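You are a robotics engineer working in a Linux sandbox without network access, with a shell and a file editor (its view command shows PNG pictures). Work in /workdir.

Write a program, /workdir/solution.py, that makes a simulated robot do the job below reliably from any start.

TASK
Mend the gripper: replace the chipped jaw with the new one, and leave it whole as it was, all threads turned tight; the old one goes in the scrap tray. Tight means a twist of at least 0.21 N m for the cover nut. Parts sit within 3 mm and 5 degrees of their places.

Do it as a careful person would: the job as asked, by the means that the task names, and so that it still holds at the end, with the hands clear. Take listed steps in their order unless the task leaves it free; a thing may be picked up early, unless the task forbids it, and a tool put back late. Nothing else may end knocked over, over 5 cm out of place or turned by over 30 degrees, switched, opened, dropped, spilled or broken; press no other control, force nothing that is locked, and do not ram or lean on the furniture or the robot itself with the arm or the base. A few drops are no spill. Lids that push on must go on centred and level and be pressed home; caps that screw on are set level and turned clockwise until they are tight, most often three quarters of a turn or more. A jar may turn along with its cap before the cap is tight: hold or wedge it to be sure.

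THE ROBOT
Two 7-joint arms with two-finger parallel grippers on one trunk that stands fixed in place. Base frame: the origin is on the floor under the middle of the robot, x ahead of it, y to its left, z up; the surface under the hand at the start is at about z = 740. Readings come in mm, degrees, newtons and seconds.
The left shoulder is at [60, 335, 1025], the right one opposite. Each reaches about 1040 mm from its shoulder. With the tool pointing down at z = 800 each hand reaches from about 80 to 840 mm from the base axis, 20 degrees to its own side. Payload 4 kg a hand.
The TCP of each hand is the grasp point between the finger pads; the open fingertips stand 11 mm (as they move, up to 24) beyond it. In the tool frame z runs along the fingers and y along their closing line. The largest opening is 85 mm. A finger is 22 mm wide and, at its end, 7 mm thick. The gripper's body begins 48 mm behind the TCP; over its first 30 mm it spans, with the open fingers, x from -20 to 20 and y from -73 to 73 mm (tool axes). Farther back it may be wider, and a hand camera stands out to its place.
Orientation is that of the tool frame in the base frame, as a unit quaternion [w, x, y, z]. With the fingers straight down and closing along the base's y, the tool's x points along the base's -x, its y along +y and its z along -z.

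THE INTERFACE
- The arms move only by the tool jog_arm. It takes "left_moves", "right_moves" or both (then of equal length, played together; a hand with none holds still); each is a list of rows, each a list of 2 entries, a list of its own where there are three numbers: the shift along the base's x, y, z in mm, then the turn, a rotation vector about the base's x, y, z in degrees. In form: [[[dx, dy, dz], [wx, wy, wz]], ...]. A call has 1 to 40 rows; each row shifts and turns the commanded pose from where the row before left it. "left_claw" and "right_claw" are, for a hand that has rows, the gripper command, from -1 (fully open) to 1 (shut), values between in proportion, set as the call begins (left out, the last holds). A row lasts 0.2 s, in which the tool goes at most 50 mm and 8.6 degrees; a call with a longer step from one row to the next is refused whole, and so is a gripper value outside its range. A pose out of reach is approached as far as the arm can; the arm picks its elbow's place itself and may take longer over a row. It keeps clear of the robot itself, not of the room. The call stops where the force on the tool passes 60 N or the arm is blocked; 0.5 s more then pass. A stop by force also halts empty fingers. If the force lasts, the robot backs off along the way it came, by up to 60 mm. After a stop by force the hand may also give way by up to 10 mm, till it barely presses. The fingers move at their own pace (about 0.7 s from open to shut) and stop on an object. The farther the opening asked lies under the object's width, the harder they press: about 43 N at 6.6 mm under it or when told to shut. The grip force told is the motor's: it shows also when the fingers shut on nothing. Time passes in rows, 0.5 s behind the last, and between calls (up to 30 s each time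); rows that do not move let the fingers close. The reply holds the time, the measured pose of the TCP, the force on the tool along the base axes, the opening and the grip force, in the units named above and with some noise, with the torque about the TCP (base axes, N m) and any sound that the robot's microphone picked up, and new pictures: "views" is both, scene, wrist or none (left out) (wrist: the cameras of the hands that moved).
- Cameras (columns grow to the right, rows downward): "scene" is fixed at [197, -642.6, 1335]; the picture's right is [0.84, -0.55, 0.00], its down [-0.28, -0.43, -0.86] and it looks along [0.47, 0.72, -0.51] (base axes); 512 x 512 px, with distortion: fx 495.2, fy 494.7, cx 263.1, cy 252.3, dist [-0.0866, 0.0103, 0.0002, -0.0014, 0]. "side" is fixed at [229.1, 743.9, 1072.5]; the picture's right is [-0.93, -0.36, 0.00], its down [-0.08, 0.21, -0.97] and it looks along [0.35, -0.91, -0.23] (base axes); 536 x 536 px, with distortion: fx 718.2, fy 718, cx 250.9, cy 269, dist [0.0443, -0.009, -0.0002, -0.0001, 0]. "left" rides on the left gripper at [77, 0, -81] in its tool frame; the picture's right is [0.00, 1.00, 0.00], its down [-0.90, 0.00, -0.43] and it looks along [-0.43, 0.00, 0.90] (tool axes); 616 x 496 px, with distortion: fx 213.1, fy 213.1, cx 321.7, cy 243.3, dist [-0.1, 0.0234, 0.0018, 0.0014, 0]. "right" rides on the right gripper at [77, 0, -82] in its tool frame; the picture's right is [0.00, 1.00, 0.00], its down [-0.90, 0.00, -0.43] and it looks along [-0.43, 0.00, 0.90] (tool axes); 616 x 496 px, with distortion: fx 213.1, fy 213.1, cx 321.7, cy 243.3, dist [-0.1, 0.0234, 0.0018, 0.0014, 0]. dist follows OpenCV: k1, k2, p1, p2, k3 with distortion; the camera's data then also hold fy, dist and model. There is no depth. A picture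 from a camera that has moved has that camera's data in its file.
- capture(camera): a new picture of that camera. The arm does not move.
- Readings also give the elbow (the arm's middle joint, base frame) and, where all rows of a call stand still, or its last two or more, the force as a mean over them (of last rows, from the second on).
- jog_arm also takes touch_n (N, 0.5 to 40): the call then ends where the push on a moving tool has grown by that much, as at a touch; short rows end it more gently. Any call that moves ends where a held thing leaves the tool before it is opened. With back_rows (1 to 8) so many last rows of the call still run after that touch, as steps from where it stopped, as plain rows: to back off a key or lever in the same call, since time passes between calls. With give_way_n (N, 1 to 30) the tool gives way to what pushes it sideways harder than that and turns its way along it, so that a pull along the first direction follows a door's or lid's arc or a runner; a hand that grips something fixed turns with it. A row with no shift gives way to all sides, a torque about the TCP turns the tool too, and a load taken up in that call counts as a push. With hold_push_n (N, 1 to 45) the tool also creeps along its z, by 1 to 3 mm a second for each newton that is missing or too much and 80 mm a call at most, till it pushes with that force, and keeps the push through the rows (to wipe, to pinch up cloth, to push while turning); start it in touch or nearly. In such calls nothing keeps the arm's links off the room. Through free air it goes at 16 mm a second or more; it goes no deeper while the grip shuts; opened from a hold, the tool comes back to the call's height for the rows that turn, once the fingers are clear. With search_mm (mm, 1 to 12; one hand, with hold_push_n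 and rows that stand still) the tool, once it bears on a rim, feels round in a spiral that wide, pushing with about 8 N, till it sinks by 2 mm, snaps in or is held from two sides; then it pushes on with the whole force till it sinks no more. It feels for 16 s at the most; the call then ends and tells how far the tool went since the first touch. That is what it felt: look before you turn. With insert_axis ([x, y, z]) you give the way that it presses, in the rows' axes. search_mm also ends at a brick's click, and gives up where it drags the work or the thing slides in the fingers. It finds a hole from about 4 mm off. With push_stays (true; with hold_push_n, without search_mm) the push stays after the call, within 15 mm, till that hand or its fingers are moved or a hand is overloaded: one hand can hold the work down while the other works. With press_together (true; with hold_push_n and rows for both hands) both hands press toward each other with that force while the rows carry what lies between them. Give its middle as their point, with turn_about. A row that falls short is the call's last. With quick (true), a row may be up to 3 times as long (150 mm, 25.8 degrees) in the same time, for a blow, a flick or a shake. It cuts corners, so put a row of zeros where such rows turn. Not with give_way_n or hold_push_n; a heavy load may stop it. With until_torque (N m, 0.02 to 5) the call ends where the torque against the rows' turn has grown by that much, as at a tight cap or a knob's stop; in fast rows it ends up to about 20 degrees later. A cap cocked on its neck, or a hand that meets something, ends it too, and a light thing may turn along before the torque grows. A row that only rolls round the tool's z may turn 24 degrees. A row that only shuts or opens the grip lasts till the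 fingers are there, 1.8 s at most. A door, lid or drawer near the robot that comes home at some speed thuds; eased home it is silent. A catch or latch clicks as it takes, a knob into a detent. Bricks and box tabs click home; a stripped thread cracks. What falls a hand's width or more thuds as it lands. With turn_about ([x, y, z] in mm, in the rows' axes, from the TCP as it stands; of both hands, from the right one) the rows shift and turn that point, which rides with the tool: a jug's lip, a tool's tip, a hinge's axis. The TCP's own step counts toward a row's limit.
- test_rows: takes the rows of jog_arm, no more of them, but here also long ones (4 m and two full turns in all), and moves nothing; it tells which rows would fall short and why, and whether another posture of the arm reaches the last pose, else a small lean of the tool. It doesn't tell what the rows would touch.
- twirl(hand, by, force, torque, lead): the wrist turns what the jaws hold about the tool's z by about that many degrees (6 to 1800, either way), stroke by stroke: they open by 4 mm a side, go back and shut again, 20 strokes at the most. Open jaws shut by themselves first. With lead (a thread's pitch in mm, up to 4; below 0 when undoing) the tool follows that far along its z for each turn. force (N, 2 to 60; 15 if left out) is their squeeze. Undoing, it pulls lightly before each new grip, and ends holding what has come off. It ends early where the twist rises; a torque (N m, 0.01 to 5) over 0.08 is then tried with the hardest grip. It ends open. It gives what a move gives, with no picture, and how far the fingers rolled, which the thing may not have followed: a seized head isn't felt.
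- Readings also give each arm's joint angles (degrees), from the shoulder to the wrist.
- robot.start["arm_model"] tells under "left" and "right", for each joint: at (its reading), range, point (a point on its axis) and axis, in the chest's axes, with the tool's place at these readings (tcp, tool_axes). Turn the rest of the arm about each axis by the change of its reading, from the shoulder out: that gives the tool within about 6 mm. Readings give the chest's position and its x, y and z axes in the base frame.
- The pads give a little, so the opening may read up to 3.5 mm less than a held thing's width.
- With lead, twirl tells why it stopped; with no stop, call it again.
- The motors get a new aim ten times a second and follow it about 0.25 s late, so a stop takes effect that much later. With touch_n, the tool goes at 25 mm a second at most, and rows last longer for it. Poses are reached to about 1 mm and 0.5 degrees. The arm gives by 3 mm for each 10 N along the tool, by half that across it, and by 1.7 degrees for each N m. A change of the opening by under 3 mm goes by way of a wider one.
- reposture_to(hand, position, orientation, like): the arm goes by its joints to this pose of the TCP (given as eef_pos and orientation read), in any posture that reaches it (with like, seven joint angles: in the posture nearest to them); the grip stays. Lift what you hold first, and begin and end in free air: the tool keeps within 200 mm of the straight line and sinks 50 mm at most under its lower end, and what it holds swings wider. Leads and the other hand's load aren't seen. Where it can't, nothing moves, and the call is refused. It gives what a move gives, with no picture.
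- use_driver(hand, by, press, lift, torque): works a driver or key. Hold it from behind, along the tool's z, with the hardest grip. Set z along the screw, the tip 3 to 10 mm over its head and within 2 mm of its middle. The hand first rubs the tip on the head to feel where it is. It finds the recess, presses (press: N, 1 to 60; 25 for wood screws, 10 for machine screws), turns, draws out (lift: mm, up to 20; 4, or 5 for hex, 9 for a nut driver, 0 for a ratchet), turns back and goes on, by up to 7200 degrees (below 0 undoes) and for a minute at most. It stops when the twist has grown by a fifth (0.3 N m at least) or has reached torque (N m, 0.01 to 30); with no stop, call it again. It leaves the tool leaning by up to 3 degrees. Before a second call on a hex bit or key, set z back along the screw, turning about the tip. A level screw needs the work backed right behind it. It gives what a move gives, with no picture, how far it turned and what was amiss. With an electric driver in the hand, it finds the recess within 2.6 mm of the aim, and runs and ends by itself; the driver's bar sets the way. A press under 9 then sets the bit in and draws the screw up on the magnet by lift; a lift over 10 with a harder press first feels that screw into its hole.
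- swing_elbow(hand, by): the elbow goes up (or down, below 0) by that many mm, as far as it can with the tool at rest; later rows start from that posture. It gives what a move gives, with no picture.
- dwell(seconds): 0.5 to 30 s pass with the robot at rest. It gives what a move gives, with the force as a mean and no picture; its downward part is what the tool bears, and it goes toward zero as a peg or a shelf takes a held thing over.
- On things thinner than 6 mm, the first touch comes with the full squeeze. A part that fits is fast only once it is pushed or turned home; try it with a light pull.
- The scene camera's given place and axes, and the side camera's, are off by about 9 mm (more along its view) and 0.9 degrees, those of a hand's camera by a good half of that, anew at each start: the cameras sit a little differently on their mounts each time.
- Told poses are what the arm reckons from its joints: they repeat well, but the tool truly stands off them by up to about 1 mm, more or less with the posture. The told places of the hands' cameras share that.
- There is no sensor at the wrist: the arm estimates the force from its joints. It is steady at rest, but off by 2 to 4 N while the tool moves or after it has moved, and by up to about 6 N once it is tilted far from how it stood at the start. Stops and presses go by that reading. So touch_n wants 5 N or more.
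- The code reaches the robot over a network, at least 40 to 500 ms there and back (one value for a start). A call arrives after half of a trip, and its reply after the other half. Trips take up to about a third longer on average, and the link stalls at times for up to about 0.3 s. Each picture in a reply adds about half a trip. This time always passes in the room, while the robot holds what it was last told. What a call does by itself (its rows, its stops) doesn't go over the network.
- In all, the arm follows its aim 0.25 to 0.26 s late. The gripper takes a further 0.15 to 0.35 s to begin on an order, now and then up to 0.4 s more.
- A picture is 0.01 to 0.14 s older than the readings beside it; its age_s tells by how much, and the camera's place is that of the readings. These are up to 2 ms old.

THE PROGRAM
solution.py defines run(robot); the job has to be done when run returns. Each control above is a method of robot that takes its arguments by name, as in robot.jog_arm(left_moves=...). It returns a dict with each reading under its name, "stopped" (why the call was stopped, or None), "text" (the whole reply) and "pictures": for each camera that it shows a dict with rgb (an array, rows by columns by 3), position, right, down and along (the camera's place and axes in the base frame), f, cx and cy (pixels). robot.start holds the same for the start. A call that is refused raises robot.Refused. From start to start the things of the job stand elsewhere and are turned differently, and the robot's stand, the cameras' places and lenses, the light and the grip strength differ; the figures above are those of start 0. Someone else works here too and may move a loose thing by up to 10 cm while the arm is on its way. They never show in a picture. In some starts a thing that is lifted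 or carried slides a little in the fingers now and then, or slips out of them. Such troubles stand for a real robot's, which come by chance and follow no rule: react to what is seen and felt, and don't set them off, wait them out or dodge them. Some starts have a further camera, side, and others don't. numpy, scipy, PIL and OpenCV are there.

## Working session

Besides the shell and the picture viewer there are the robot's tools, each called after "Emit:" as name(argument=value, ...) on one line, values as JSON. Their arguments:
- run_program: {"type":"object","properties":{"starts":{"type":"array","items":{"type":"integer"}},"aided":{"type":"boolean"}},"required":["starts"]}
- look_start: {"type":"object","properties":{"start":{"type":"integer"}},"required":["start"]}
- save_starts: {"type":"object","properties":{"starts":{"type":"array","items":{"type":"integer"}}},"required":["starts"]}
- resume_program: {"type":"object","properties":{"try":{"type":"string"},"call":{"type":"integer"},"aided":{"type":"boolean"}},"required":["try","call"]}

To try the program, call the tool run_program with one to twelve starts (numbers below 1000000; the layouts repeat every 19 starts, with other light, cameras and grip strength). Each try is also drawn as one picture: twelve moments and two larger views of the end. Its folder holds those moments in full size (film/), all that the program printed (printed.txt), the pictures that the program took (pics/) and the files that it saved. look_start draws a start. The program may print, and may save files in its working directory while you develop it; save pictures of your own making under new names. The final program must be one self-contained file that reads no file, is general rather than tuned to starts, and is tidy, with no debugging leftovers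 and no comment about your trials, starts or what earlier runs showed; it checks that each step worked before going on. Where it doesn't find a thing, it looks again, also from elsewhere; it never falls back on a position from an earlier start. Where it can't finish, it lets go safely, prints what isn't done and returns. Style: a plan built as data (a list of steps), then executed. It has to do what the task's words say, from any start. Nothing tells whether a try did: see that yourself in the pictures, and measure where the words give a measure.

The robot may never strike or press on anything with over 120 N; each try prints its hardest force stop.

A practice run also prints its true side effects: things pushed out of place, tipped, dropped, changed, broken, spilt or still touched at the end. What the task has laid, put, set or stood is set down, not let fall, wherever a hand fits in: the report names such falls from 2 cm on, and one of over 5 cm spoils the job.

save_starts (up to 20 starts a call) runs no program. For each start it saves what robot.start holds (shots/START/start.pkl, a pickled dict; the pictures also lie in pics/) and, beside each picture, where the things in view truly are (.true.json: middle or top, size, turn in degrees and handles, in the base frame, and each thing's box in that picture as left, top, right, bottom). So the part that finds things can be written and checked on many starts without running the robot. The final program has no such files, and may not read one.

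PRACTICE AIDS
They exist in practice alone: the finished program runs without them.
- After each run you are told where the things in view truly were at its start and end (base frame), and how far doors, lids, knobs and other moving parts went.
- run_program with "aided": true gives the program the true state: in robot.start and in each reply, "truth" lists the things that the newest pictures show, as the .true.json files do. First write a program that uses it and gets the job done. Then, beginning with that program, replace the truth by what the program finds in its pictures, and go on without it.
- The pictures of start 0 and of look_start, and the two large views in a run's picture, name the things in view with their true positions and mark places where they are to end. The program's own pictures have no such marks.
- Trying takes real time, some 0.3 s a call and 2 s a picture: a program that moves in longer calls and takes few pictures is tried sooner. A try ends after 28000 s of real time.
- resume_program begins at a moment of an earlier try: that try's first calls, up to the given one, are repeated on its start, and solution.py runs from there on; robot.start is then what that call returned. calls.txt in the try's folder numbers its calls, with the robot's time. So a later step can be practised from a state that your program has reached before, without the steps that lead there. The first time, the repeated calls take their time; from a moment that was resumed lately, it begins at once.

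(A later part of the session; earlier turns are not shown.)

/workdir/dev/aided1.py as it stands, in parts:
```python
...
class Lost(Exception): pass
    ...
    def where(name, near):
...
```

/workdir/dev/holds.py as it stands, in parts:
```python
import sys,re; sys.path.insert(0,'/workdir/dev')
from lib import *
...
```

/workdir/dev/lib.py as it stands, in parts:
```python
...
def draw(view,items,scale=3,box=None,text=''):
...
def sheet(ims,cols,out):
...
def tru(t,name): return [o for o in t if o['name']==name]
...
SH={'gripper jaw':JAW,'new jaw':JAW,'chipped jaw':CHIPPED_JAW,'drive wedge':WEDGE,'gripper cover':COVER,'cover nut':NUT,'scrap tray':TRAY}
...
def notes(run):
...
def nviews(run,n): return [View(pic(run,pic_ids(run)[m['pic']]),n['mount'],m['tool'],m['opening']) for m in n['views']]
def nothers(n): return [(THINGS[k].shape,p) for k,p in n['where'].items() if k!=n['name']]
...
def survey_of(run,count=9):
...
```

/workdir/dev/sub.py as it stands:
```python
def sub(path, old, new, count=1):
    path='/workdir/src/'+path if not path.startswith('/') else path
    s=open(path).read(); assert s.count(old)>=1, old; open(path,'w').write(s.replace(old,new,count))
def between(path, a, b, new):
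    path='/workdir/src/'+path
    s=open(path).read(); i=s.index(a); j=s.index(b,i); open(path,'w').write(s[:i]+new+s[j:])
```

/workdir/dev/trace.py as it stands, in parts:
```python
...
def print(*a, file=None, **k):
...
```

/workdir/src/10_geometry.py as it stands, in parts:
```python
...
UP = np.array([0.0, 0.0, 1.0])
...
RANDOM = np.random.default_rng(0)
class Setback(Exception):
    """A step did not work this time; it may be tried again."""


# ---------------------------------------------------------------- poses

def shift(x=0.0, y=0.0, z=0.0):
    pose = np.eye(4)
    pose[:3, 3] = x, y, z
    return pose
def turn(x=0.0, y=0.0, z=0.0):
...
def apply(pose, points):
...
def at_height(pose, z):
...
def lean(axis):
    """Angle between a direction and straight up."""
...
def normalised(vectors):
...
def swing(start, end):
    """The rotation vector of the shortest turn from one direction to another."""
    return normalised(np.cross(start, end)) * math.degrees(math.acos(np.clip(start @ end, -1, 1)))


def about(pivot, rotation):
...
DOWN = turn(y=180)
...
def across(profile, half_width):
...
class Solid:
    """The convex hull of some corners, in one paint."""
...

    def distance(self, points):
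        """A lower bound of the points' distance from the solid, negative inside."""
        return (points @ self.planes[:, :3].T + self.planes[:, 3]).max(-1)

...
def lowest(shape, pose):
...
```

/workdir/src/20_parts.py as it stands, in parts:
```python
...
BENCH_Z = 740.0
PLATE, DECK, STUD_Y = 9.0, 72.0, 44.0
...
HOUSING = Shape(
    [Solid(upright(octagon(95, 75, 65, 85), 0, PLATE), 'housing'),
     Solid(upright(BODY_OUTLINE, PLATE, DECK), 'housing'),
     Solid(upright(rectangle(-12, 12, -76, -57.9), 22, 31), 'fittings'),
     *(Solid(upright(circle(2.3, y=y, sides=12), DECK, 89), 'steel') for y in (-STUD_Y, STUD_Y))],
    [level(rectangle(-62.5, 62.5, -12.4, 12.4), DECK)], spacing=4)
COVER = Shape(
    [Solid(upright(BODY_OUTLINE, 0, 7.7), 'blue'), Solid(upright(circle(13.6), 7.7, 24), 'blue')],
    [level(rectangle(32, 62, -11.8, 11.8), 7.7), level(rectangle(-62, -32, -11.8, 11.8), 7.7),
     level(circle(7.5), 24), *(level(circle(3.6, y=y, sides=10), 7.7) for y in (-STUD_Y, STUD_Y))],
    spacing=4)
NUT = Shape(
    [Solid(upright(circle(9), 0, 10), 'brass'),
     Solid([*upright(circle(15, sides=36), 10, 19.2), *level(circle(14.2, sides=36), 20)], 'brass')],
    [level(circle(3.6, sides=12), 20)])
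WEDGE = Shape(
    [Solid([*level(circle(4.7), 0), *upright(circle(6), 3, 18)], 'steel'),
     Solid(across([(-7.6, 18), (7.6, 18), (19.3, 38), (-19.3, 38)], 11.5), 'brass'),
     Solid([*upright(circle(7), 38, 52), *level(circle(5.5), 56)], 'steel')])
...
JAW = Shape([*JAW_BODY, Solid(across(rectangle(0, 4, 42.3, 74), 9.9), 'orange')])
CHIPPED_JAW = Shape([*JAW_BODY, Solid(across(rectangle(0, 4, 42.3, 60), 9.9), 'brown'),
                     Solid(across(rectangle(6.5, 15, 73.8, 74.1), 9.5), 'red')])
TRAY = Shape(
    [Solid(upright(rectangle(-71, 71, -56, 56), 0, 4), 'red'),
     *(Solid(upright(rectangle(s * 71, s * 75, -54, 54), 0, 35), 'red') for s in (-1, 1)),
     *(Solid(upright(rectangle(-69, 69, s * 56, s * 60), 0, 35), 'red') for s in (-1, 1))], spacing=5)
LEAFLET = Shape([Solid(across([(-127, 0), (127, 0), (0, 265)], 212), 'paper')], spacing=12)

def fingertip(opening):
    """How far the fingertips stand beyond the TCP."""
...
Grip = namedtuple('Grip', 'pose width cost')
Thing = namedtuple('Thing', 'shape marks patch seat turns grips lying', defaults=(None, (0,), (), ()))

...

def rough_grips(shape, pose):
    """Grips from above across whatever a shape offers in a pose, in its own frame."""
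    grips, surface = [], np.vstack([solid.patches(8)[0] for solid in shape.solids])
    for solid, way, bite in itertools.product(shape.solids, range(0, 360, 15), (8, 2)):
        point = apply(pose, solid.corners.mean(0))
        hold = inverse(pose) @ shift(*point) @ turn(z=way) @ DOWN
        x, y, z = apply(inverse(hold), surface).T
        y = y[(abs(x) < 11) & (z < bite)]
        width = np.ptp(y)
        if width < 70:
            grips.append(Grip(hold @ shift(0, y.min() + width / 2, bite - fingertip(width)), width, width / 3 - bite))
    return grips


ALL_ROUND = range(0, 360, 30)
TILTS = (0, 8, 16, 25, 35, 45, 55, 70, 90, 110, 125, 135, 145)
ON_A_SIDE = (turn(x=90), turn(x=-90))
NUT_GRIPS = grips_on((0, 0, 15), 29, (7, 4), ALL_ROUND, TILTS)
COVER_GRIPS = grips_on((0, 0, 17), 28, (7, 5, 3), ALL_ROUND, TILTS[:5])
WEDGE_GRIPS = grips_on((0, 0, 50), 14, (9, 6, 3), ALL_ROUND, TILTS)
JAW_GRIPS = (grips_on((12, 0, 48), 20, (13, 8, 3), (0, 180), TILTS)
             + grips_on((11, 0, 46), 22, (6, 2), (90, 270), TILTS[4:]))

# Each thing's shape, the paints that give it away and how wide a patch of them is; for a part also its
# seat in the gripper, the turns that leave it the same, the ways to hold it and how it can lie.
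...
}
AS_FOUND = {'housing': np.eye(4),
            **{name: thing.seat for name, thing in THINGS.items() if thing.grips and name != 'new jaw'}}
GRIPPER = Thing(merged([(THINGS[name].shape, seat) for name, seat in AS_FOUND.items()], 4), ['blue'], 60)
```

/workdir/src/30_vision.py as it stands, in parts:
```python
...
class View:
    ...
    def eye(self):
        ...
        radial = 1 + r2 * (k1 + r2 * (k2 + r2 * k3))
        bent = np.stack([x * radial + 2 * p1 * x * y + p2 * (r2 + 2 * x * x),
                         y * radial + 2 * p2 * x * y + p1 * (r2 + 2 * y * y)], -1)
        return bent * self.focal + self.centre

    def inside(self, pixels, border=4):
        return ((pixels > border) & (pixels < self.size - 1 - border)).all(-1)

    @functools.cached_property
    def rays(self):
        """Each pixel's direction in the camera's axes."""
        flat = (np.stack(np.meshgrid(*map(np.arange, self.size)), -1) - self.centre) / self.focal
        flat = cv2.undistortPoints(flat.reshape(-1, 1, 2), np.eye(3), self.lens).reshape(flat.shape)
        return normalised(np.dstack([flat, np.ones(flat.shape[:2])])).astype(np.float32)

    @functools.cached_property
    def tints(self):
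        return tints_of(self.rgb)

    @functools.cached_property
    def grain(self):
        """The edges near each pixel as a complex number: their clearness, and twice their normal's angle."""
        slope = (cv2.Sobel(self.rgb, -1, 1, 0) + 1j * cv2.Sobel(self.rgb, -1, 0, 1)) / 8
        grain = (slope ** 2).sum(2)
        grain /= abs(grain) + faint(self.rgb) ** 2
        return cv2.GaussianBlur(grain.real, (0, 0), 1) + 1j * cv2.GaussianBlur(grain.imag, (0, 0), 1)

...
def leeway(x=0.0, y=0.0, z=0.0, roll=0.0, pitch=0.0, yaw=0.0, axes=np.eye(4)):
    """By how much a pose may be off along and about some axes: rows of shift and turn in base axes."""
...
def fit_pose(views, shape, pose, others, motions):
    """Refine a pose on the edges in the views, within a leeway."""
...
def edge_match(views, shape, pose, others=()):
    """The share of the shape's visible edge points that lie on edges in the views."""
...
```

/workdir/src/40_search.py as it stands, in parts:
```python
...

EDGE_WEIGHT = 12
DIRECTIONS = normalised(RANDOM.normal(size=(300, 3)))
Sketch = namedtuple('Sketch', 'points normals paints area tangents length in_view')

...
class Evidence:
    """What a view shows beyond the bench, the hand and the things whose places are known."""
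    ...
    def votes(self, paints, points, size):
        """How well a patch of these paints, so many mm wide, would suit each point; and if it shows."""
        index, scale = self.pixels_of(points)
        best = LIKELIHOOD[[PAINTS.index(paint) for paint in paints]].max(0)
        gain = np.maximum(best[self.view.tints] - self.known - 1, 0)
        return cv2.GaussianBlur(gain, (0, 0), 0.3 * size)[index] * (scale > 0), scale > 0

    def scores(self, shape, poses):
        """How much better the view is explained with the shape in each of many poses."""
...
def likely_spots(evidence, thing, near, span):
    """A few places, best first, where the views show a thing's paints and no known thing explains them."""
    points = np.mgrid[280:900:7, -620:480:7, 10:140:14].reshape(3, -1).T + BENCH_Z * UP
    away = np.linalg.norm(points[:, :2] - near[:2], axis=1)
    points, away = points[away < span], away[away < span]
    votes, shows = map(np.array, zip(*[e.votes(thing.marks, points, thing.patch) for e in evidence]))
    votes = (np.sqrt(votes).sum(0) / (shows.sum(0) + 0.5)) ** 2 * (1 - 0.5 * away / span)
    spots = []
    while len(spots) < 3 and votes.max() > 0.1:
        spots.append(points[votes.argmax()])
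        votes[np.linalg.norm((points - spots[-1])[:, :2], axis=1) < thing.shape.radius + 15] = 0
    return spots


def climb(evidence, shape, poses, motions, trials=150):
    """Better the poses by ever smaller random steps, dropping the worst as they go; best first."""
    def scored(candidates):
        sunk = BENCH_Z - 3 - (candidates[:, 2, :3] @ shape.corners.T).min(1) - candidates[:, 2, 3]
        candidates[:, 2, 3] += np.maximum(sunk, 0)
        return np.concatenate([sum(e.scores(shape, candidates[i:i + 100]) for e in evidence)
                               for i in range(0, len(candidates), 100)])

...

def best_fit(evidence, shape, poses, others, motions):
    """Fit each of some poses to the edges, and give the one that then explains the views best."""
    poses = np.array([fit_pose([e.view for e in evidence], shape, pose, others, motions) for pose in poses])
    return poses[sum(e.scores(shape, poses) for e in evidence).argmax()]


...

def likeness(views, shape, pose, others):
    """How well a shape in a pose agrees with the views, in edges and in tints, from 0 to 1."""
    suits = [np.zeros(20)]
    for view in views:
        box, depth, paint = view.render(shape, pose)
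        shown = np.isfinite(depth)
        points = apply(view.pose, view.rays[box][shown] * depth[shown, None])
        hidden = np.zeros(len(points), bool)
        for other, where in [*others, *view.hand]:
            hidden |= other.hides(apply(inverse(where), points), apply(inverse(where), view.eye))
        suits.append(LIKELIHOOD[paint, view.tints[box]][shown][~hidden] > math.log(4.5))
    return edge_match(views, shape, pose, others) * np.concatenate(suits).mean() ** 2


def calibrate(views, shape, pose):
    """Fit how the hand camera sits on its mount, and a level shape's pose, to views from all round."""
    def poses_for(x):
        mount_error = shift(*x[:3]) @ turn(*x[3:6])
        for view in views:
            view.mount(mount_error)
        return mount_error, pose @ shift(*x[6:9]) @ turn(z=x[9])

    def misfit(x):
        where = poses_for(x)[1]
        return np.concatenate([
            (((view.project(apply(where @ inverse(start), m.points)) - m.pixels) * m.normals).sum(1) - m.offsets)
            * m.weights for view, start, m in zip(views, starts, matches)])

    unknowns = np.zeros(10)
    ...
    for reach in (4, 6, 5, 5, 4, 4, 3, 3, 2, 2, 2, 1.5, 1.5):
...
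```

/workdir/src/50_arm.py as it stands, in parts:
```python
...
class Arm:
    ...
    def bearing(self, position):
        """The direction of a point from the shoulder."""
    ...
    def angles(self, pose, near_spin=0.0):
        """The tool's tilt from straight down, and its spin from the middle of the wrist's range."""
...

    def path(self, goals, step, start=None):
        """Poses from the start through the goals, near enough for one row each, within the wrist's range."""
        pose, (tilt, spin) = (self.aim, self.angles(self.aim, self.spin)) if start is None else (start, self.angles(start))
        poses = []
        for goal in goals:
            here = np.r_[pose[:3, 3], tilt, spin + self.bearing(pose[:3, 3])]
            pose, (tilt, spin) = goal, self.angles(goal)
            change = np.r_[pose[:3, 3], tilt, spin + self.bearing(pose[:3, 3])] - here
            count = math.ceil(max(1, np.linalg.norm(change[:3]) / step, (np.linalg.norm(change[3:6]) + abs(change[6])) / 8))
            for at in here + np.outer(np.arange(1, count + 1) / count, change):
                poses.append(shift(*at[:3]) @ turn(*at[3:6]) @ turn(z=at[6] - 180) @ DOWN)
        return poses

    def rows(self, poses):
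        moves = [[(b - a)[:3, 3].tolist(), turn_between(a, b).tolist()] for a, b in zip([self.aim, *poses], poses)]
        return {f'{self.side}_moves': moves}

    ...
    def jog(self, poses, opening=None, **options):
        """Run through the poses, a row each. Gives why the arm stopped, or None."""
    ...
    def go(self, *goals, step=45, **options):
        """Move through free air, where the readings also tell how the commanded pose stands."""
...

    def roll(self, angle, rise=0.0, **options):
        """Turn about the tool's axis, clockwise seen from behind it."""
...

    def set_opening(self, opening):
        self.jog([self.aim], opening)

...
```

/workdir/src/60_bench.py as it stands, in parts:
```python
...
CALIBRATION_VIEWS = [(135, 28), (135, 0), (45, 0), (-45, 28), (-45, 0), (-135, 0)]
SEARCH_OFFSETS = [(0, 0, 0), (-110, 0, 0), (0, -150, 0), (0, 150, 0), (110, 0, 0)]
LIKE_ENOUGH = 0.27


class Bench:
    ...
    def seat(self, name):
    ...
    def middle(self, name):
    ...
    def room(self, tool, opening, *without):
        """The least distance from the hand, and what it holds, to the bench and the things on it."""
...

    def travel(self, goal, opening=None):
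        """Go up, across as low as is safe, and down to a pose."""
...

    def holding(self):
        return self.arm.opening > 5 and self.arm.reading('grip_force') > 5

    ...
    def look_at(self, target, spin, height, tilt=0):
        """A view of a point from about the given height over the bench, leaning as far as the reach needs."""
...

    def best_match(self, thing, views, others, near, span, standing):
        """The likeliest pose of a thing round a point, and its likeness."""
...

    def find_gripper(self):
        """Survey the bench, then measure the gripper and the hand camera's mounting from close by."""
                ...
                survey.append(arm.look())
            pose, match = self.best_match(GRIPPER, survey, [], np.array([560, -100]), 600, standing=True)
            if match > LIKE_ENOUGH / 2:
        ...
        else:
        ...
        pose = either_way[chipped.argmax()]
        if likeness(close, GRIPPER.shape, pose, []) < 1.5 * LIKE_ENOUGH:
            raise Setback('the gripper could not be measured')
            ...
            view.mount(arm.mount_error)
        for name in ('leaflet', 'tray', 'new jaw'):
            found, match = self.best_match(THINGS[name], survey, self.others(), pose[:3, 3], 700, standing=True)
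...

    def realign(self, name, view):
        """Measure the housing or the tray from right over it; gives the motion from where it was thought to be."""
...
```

```bash
cd /workdir && cp -r src /tmp/src_011 && cat > /tmp/e1.py <<'E'
import sys; sys.path.insert(0,'/workdir/dev')
from sub import *
# geometry
sub('10_geometry.py','''    """A step did not work this time; it may be tried again."""
''','''    """A step did not work this time; it may be tried again."""
    weight = 1


class Impasse(Setback):
    """A setback that trying the same step again will seldom mend."""
    weight = 7
''')
sub('10_geometry.py',"return normalised(np.cross(start, end)) * math","return normalised(np.cross(start, end) + (1e-7, 0, 0)) * math")
sub('10_geometry.py','''    def distance(self, points):
        return np.min([solid''','''    @functools.cached_property
    def stances(self):
        """The directions that can point up while the shape rests on a level surface."""
        centre = np.average([s.corners.mean(0) for s in self.solids], 0, [s.hull.volume for s in self.solids])
        hull = Solid(self.corners, None)
        normals, offsets = hull.planes[:, :3], hull.planes[:, 3]
        feet = centre - normals * (normals @ centre + offsets)[:, None]
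        return -normalised(normals[hull.distance(feet) < 0.01])

    def distance(self, points):
        return np.min([solid''')
# parts
sub('20_parts.py',"across([(-127, 0), (127, 0), (0, 265)], 212)","across([(-95, 0), (95, 0), (55, 265)], 209)")
between('20_parts.py',"Thing = namedtuple","def rough_grips",'''Thing = namedtuple('Thing', 'shape marks patch contrast seat turns grips lying', defaults=(1, None, (0,), (), ()))


def grips_on(point, width, bites, headings, tilts, aside=0.0):
    """Tool poses in a part's frame: the pads on a point, or so far aside, the fingertips a bite beyond it."""
    return [Grip(shift(*point) @ turn(z=way) @ turn(y=tilt) @ DOWN
                 @ shift(math.copysign(aside, tilt), 0, bite - fingertip(width)),
                 width, abs(tilt) / 20 + bites[0] - bite + aside / 2)
            for bite in bites for way in headings for tilt in sorted({*tilts, *(-t for t in tilts)})]


''')
between('20_parts.py',"NUT_GRIPS = ","WEDGE_GRIPS",'''NUT_WIDTH = 29
TURNING_GRIPS = grips_on((0, 0, 15), NUT_WIDTH, [4.5], ALL_ROUND, [0])
NUT_GRIPS = (grips_on((0, 0, 15), NUT_WIDTH, (7, 4), ALL_ROUND, TILTS)
             + grips_on((0, 0, 15), NUT_WIDTH, (2.5, 0), ALL_ROUND, TILTS[-3:], aside=8))
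COVER_GRIPS = grips_on((0, 0, 17), 26.5, (7, 5, 3), np.arange(22.5, 360, 45), TILTS[:7])
''')
between('20_parts.py',"# Each thing's shape","AS_FOUND = ",'''# Each thing's shape, the paints that give it away, how wide a patch of them is and how well its edges show;
# for a part also its seat in the gripper, the turns that leave it the same, the ways to hold it and how it can lie.
JAW_SEAT = shift(35, 0, 52)
THINGS = {
    'housing': Thing(HOUSING, ['housing'], 60),
    'tray': Thing(TRAY, ['red'], 60, 0.7),
    'leaflet': Thing(LEAFLET, ['paper'], 80),
    'first nut': Thing(NUT, ['brass'], 20, 1, shift(0, -STUD_Y, 80), ALL_ROUND, NUT_GRIPS, [turn(y=90)]),
    'second nut': Thing(NUT, ['brass'], 20, 1, shift(0, STUD_Y, 80), ALL_ROUND, NUT_GRIPS, [turn(y=90)]),
    'cover': Thing(COVER, ['blue'], 60, 1, shift(z=DECK), (0, 180), COVER_GRIPS),
    'wedge': Thing(WEDGE, ['brass'], 20, 1, shift(z=34), (0, 180), WEDGE_GRIPS, ON_A_SIDE),
    'good jaw': Thing(JAW, ['orange', 'lit steel'], 12, 1, turn(z=180) @ JAW_SEAT, (0,), JAW_GRIPS, ON_A_SIDE),
    'new jaw': Thing(JAW, ['orange', 'lit steel'], 12, 1, JAW_SEAT, (0,), JAW_GRIPS, ON_A_SIDE),
    'chipped jaw': Thing(CHIPPED_JAW, ['red', 'lit steel'], 12, 0.85, JAW_SEAT, (0,), JAW_GRIPS, ON_A_SIDE),
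}
LOOK_ALIKES = {JAW: CHIPPED_JAW, CHIPPED_JAW: JAW}
''')
# search
sub('40_search.py','''        """How well a patch of these paints, so many mm wide, would suit each point; and if it shows."""
''','''        """How well a patch of these paints, so wide and among known things, suits each point; and if it shows."""
''')
sub('40_search.py','''        return cv2.GaussianBlur(gain, (0, 0), 0.3 * size)[index] * (scale > 0), scale > 0
''','''        known_round_it = cv2.blur((self.known > 0).astype(float), (2 * size + 60,) * 2)
        return (cv2.GaussianBlur(gain, (0, 0), 0.3 * size) * known_round_it ** 2)[index] * (scale > 0), scale > 0
''')
between('40_search.py',"def best_fit","def likeness",'''def total_scores(evidence, shape, poses):
    return sum(e.scores(shape, np.array(poses)) for e in evidence)


def best_fit(evidence, shape, poses, others, motions):
    """Fit each of some poses to the edges, and give the one that then explains the views best."""
    views = [e.view for e in evidence]
    poses = [fit_pose(views, shape, pose, others, motions) for pose in poses]
    merits = total_scores(evidence, shape, poses).clip(1) * [edge_match(views, shape, pose, others) for pose in poses]
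    return poses[merits.argmax()]


def search_pose(evidence, shape, spot, others, standing):
    """The pose near a spot in which a shape explains the views best: standing on the bench, or any."""
    wide = shape.radius / 4

    def strewn(turns, on_bench):
        turns = Rotation.from_rotvec(np.outer(np.arange(len(turns)), UP)) * turns
        poses = np.tile(np.eye(4), (len(turns), 1, 1))
        poses[:, :3, :3] = turns.as_matrix()
        poses[:, :3, 3] = spot + RANDOM.normal(size=(len(turns), 3)) * wide - turns.apply(shape.middle)
        if on_bench:
            poses[:, 2, 3] = BENCH_Z - (poses[:, 2, :3] @ shape.corners.T).min(1)
        return poses

    poses, motions = strewn(Rotation.identity(600), True), leeway(wide, wide, 1, yaw=15)
    if not standing:
        rests = Rotation.from_rotvec(RANDOM.choice([swing(up, UP) for up in shape.stances], 1200), degrees=True)
        poses = np.vstack([poses[:200], strewn(rests, True), strewn(Rotation.identity(300), False),
                           strewn(Rotation.from_quat(RANDOM.normal(size=(2800, 4))), False)])
        motions = leeway(wide, wide, wide, 15, 15, 15)
    return best_fit(evidence, shape, climb(evidence, shape, poses, motions, 0.4 * len(poses))[:6], others, motions)


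''')
sub('40_search.py','''        return np.concatenate([sum(e.scores(shape, candidates[i:i + 100]) for e in evidence)
''','''        return np.concatenate([total_scores(evidence, shape, candidates[i:i + 100])
''')
sub('40_search.py','''def calibrate(''','''def credence(evidence, thing, pose, others):
    """A thing's likeness in a pose, allowing for its contrast; none if its look-alike suits the views better."""
    if thing.shape in LOOK_ALIKES:
        own, rival = (total_scores(evidence, shape, [pose])[0] for shape in (thing.shape, LOOK_ALIKES[thing.shape]))
        if rival > 1.05 * own:
            return 0.0
    return likeness([e.view for e in evidence], thing.shape, pose, others) / thing.contrast


def calibrate(''')
E
python /tmp/e1.py && cat > /tmp/t.py <<'E'
import sys; sys.path.insert(0,'/workdir/dev')
from holds import *
for n,s in SH.items(): print(n,sorted({round(lean(u)) for u in s.stances}),len(s.stances))
# rival ratios
import collections
R=collections.defaultdict(list)
for d in sorted(glob.glob('/workdir/runs/011_*')):
    run=os.path.basename(d)
    for n in notes(run):
        if n['kind']=='locate' and 'jaw' in n['name'] and n['n']<700:
            s=THINGS[n['name']].shape; ev=[Evidence(v,nothers(n)) for v in nviews(run,n)]
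            a,b=(total_scores(ev,x,[n['pose']])[0] for x in (s,LOOK_ALIKES[s]))
            R[n['name']].append((round(b/a,2),run[9:],n['n'],round(lean(n['pose'][:3,2]))))
for k,v in R.items(): print(k,len(v),sorted(v)[::-1][:8],'median',np.median([x[0] for x in v]))
E
python /tmp/t.py
```

```text
gripper jaw [0, 92, 100, 110, 180] 6
new jaw [0, 92, 100, 110, 180] 6
chipped jaw [0, 92, 100, 113, 178, 180] 7
drive wedge [0, 65, 69, 90, 127, 180] 16
gripper cover [0, 90, 180] 10
cover nut [0, 59, 90, 180] 98
scrap tray [0, 90, 180] 6
chipped jaw 24 [(np.float64(1.17), '6', 391, 0), (np.float64(1.11), '6', 420, 0), (np.float64(1.01), '16', 297, 101), (np.float64(1.0), '16', 332, 93), (np.float64(0.9), '2', 303, 0), (np.float64(0.87), '0', 271, 0), (np.float64(0.73), '13', 243, 0), (np.float64(0.7), '9', 237, 0)] median 0.69
new jaw 23 [(np.float64(0.93), '13', 276, 0), (np.float64(0.92), '14', 282, 0), (np.float64(0.91), '9', 276, 0), (np.float64(0.91), '3', 276, 0), (np.float64(0.88), '11', 294, 0), (np.float64(0.87), '16', 336, 0), (np.float64(0.87), '0', 275, 0), (np.float64(0.86), '2', 307, 0)] median 0.81
good jaw 10 [(np.float64(0.8), '14', 305, 0), (np.float64(0.8), '11', 317, 0), (np.float64(0.8), '10', 299, 0), (np.float64(0.77), '9', 299, 0), (np.float64(0.77), '15', 293, 0), (np.float64(0.77), '13', 299, 0), (np.float64(0.76), '2', 330, 0), (np.float64(0.75), '16', 378, 0)] median 0.77
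```

```bash
cd /workdir && cat > /tmp/e2.py <<'E'
import sys; sys.path.insert(0,'/workdir/dev')
from sub import *
sub('40_search.py','1.05 * own','1.06 * own')
between('50_arm.py',"    def roll(","    def set_opening",'''    def roll(self, angle, rise=0.0, lift=0.0, **options):
        """Turn clockwise about the tool's axis, after a lift along it and with a steady rise."""
        shares = np.linspace(0, 1, math.ceil(abs(angle) / 22 + 1.01))[0 if lift else 1:]
        return self.jog([self.aim @ shift(z=-lift - rise * s) @ turn(z=angle * s) for s in shares], **options)

''')
between('50_arm.py',"    def path(","    def rows(",'''    def path(self, goals, step, start=None):
        """Poses from the start through the goals, near enough for one row each, within the wrist's range."""
        pose = self.aim if start is None else start
        tilt, spin = self.angles(pose, self.spin if start is None else 0)
        poses = []
        for goal in goals:
            here = np.r_[pose[:3, 3], tilt, spin + self.bearing(pose[:3, 3])]
            pose, (tilt, spin) = goal, self.angles(goal)
            change = np.r_[pose[:3, 3], tilt, spin + self.bearing(pose[:3, 3])] - here
            mm, degrees = np.linalg.norm(change[:3]), np.linalg.norm(change[3:6]) + abs(change[6])
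            count = math.ceil(max(1, mm / step, degrees / 8))
            for at in here + np.outer(np.arange(1, count + 1) / count, change):
                poses.append(shift(*at[:3]) @ turn(*at[3:6]) @ turn(z=at[6] - 180) @ DOWN)
        return poses

''')

between('60_bench.py',"    def travel(","    def holding(",'''    def crossing(self, goal, opening):
        """The poses over the hand and over a goal between which the hand can cross, as low as is safe."""
        for z in np.arange(min(self.arm.aim[2, 3], goal[2, 3], 1140), 1150, 10):
            ends = [at_height(pose, max(z, pose[2, 3])) for pose in (self.arm.aim, goal)]
            if all(self.room(pose, opening) > 13 for pose in self.arm.path(ends, 15, start=ends[0])):
                break
        return ends

    def travel(self, goal, opening):
        """Take the empty hand up, across and down to a pose."""
        self.arm.go(*self.crossing(goal, max(self.arm.opening, opening)), goal, opening=opening)

''')
between('60_bench.py',"    def best_match(","    def find_gripper(",'''    def look_round(self, target, spins, height):
        """Views of a point from several sides, beginning with the side that the wrist is turned to."""
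        return [view for spin in sorted(spins, reverse=bool(self.arm.spin > 0))
                for view in self.look_at(target, spin, height)]

''')
sub('60_bench.py','self.best_match(GRIPPER','best_match(GRIPPER')
between('60_bench.py',"        for name in ('leaflet', 'tray', 'new jaw'):","    def realign(",'''        self.views = survey
        for name in ('leaflet', 'tray', 'new jaw'):
            found, match = best_match(THINGS[name], survey, self.others(), pose[:3, 3], 700, standing=True)
            if match > LIKE_ENOUGH:
                self.where[name] = at_height(found, self.z)
            elif name != 'leaflet':
                self.search(name, self.middle('housing'), 500)

    def note(self, name, pose):
        """Note a measured pose, laid flat and set on the bench or the seat where the views allow it."""
        thing, others, views = THINGS[name], self.others(name), self.views
        shape = thing.shape
        axis = max(shape.stances @ pose[:3, :3].T, key=lambda direction: direction[2])
        flat = about(apply(pose, shape.middle), turn(*swing(axis, UP))) @ pose
        for z in [self.z] + ([self.seat(name)[2, 3]] if thing.grips else []):
            if abs(lowest(shape, flat) - z) < 2.2:
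                flat = shift(z=z - lowest(shape, flat)) @ flat
        flat = fit_pose(views, shape, flat, others, leeway(1, 1, yaw=2))
        if (math.radians(lean(axis)) * shape.radius < 2
                or edge_match(views, shape, flat, others) > 0.9 * edge_match(views, shape, pose, others)):
            pose = flat
        if shape is NUT:
            across_it = self.where['housing'][:3, 1] if abs(pose[2, 2]) > 0.999 else np.cross(UP, pose[:3, 2])
            x, y, _ = across_it @ pose[:3, :3]
            pose = pose @ turn(z=math.degrees(math.atan2(-x, y)))
        self.where[name] = pose

    def recognise(self, name, guesses, enough=SURE):
        """Tell whether the last views show a thing near one of some poses, and note where."""
        if not self.views:
            return False
        thing, others = THINGS[name], self.others(name)
        evidence = [Evidence(view, others) for view in self.views]
        motions = leeway(3, 3, 2, 3, 3, 5) if thing.grips else leeway(3, 3, yaw=5)
        climbed = climb(evidence, thing.shape, guesses, 2 * motions)[0]
        pose = best_fit(evidence, thing.shape, [*guesses, climbed], others, motions)
        if credence(evidence, thing, pose, others) < enough:
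            return False
        self.note(name, pose)
        return True

    def search(self, name, near, span):
        """Look for a thing in any pose: round a point, then from farther off, and closely at whatever shows."""
        thing, others, best = THINGS[name], self.others(name), 0.0
        for offset, enough in zip(SEARCH_OFFSETS, np.linspace(SURE, LIKE_ENOUGH, len(SEARCH_OFFSETS))):
            centre = np.r_[near[:2] + offset, self.z + 20]
            wide = self.look_round(centre, (-120, 0, 120), 200)
            for spot in likely_spots([Evidence(view, others) for view in wide], thing, centre, span):
                is_far = np.linalg.norm((spot - centre)[:2]) > 50
                views = is_far and self.look_round(spot, (-120, 0, 120), 180) or wide
                pose, match = best_match(thing, views, others, spot, 20, standing=not thing.grips)
                if match > best:
                    best, best_pose, self.views = match, pose, views
                if best > enough:
                    break
            if best > enough:
                return self.note(name, best_pose)
        raise Impasse(f'the {name} is not to be seen')

    def locate(self, name, *guesses):
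        """Measure where a thing is now: where it was last, at one of the guesses, or wherever it has got to."""
        near = self.middle(name)
        self.views = self.look_round(near, (-90, 90), 170)
        if not self.recognise(name, [self.where[name], *guesses]):
            self.search(name, near, 300)

''')
sub('60_bench.py','''SEARCH_OFFSETS = [(0, 0, 0), (-110, 0, 0), (0, -150, 0), (0, 150, 0), (110, 0, 0)]
LIKE_ENOUGH = 0.27
''','''SEARCH_OFFSETS = [(0, 0), (-110, 0), (0, -180), (0, 180), (110, 0)]
''')
sub('40_search.py','''EDGE_WEIGHT = 12
''','''EDGE_WEIGHT = 12
LIKE_ENOUGH, SURE = 0.27, 0.4
''')
sub('40_search.py','''def calibrate(''','''def best_match(thing, views, others, near, span, standing):
    """The likeliest pose of a thing round a point, and its credence."""
    evidence = [Evidence(view, others) for view in views]
    best = None, 0.0
    for spot in likely_spots(evidence, thing, near, span):
        pose = search_pose(evidence, thing.shape, spot, others, standing)
        best = max(best, (pose, credence(evidence, thing, pose, others)), key=lambda match: match[1])
        if best[1] > SURE:
            break
    return best


def calibrate(''')
sub('60_bench.py','< 1.5 * LIKE_ENOUGH','< SURE')
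sub('40_search.py','''    points, away = points[away < span], away[away < span]
''','''    points, away = points[away < span], away[away < span]
    if not (evidence and len(points)):
        return []
''')
E
python /tmp/e2.py && cat > /tmp/t.py <<'E'
import sys,time; sys.path.insert(0,'/workdir/dev')
from holds import *
from multiprocessing import Pool
def one(run):
    V,W,T=survey_of(run,3)
    W={k:W['housing']@AS_FOUND[k] for k in AS_FOUND}; out=[run]; ims=[]
    for name,tn in (('leaflet','leaflet'),('tray','scrap tray'),('new jaw','new jaw')):
        t=time.time(); oth=[(THINGS[k].shape,p) for k,p in W.items()]
        p,m=best_match(THINGS[name],V,oth,W['housing'][:3,3],700,True)
        o=tru(T,tn)
        c=apply(p,THINGS[name].shape.middle) if p is not None else np.zeros(3)
        out.append(f"{name} {m:.2f} {(c-o[0]['centre']).round(0) if o else c} {time.time()-t:.0f}s")
        if m>LIKE_ENOUGH: W[name]=p
        if name=='leaflet' and p is not None: ims.append(draw(V[1],[(LEAFLET,p)],.6,text=run))
    return out,ims
if __name__=='__main__':
    R=Pool(2).map(one,[os.path.basename(d) for d in sorted(glob.glob('/workdir/runs/011_*'))])
    for o,_ in R: print(*o,sep=' | ')
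    sheet([i for _,ims in R for i in ims],4,'a.png')
E
cp /tmp/t.py dev/t_survey.py; python dev/t_survey.py
```

```text
011_start0 | leaflet 0.54 [3. 0. 0.] 4s | tray 0.59 [1. 1. 1.] 2s | new jaw 0.48 [-1.  0. -0.] 2s
011_start10 | leaflet 0.57 [ 2.  1. -1.] 6s | tray 0.60 [ 2.  0. -0.] 2s | new jaw 0.47 [-3.  1.  1.] 2s
011_start11 | leaflet 0.55 [ 5.  4. -1.] 4s | tray 0.66 [1. 1. 1.] 3s | new jaw 0.61 [ 1. -0. -0.] 2s
011_start13 | leaflet 0.57 [ 1. -0.  0.] 4s | tray 0.56 [ 2.  1. -1.] 2s | new jaw 0.50 [-1. -0. -1.] 2s
011_start14 | leaflet 0.47 [-0. -3.  2.] 3s | tray 0.59 [ 1.  1. -0.] 3s | new jaw 0.50 [-6.  3.  0.] 2s
011_start15 | leaflet 0.42 [ 922.78 -147.94  873.93] 3s | tray 0.62 [ 4.  0. -1.] 3s | new jaw 0.52 [-3. -1.  1.] 2s
011_start16 | leaflet 0.46 [  1. -18.  -1.] 3s | tray 0.58 [-0.  0.  1.] 2s | new jaw 0.59 [-1. -1. -0.] 2s
011_start2 | leaflet 0.49 [ 3. 14. -0.] 3s | tray 0.61 [-0.  0.  1.] 2s | new jaw 0.48 [-2. -2.  0.] 2s
011_start3 | leaflet 0.58 [ 0.  4. -0.] 6s | tray 0.52 [-2.  1.  1.] 2s | new jaw 0.48 [-3.  2. -0.] 2s
011_start4 | leaflet 0.42 [  3. -19.   0.] 4s | tray 0.57 [2. 0. 0.] 2s | new jaw 0.52 [-3. -0. -0.] 3s
011_start6 | leaflet 0.49 [ 6. -0. -1.] 4s | tray 0.63 [2. 1. 2.] 2s | new jaw 0.68 [ 1.  0. -2.] 2s
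011_start9 | leaflet 0.54 [4. 6. 1.] 4s | tray 0.60 [0. 3. 1.] 2s | new jaw 0.51 [ 5. -1. -2.] 2s
```

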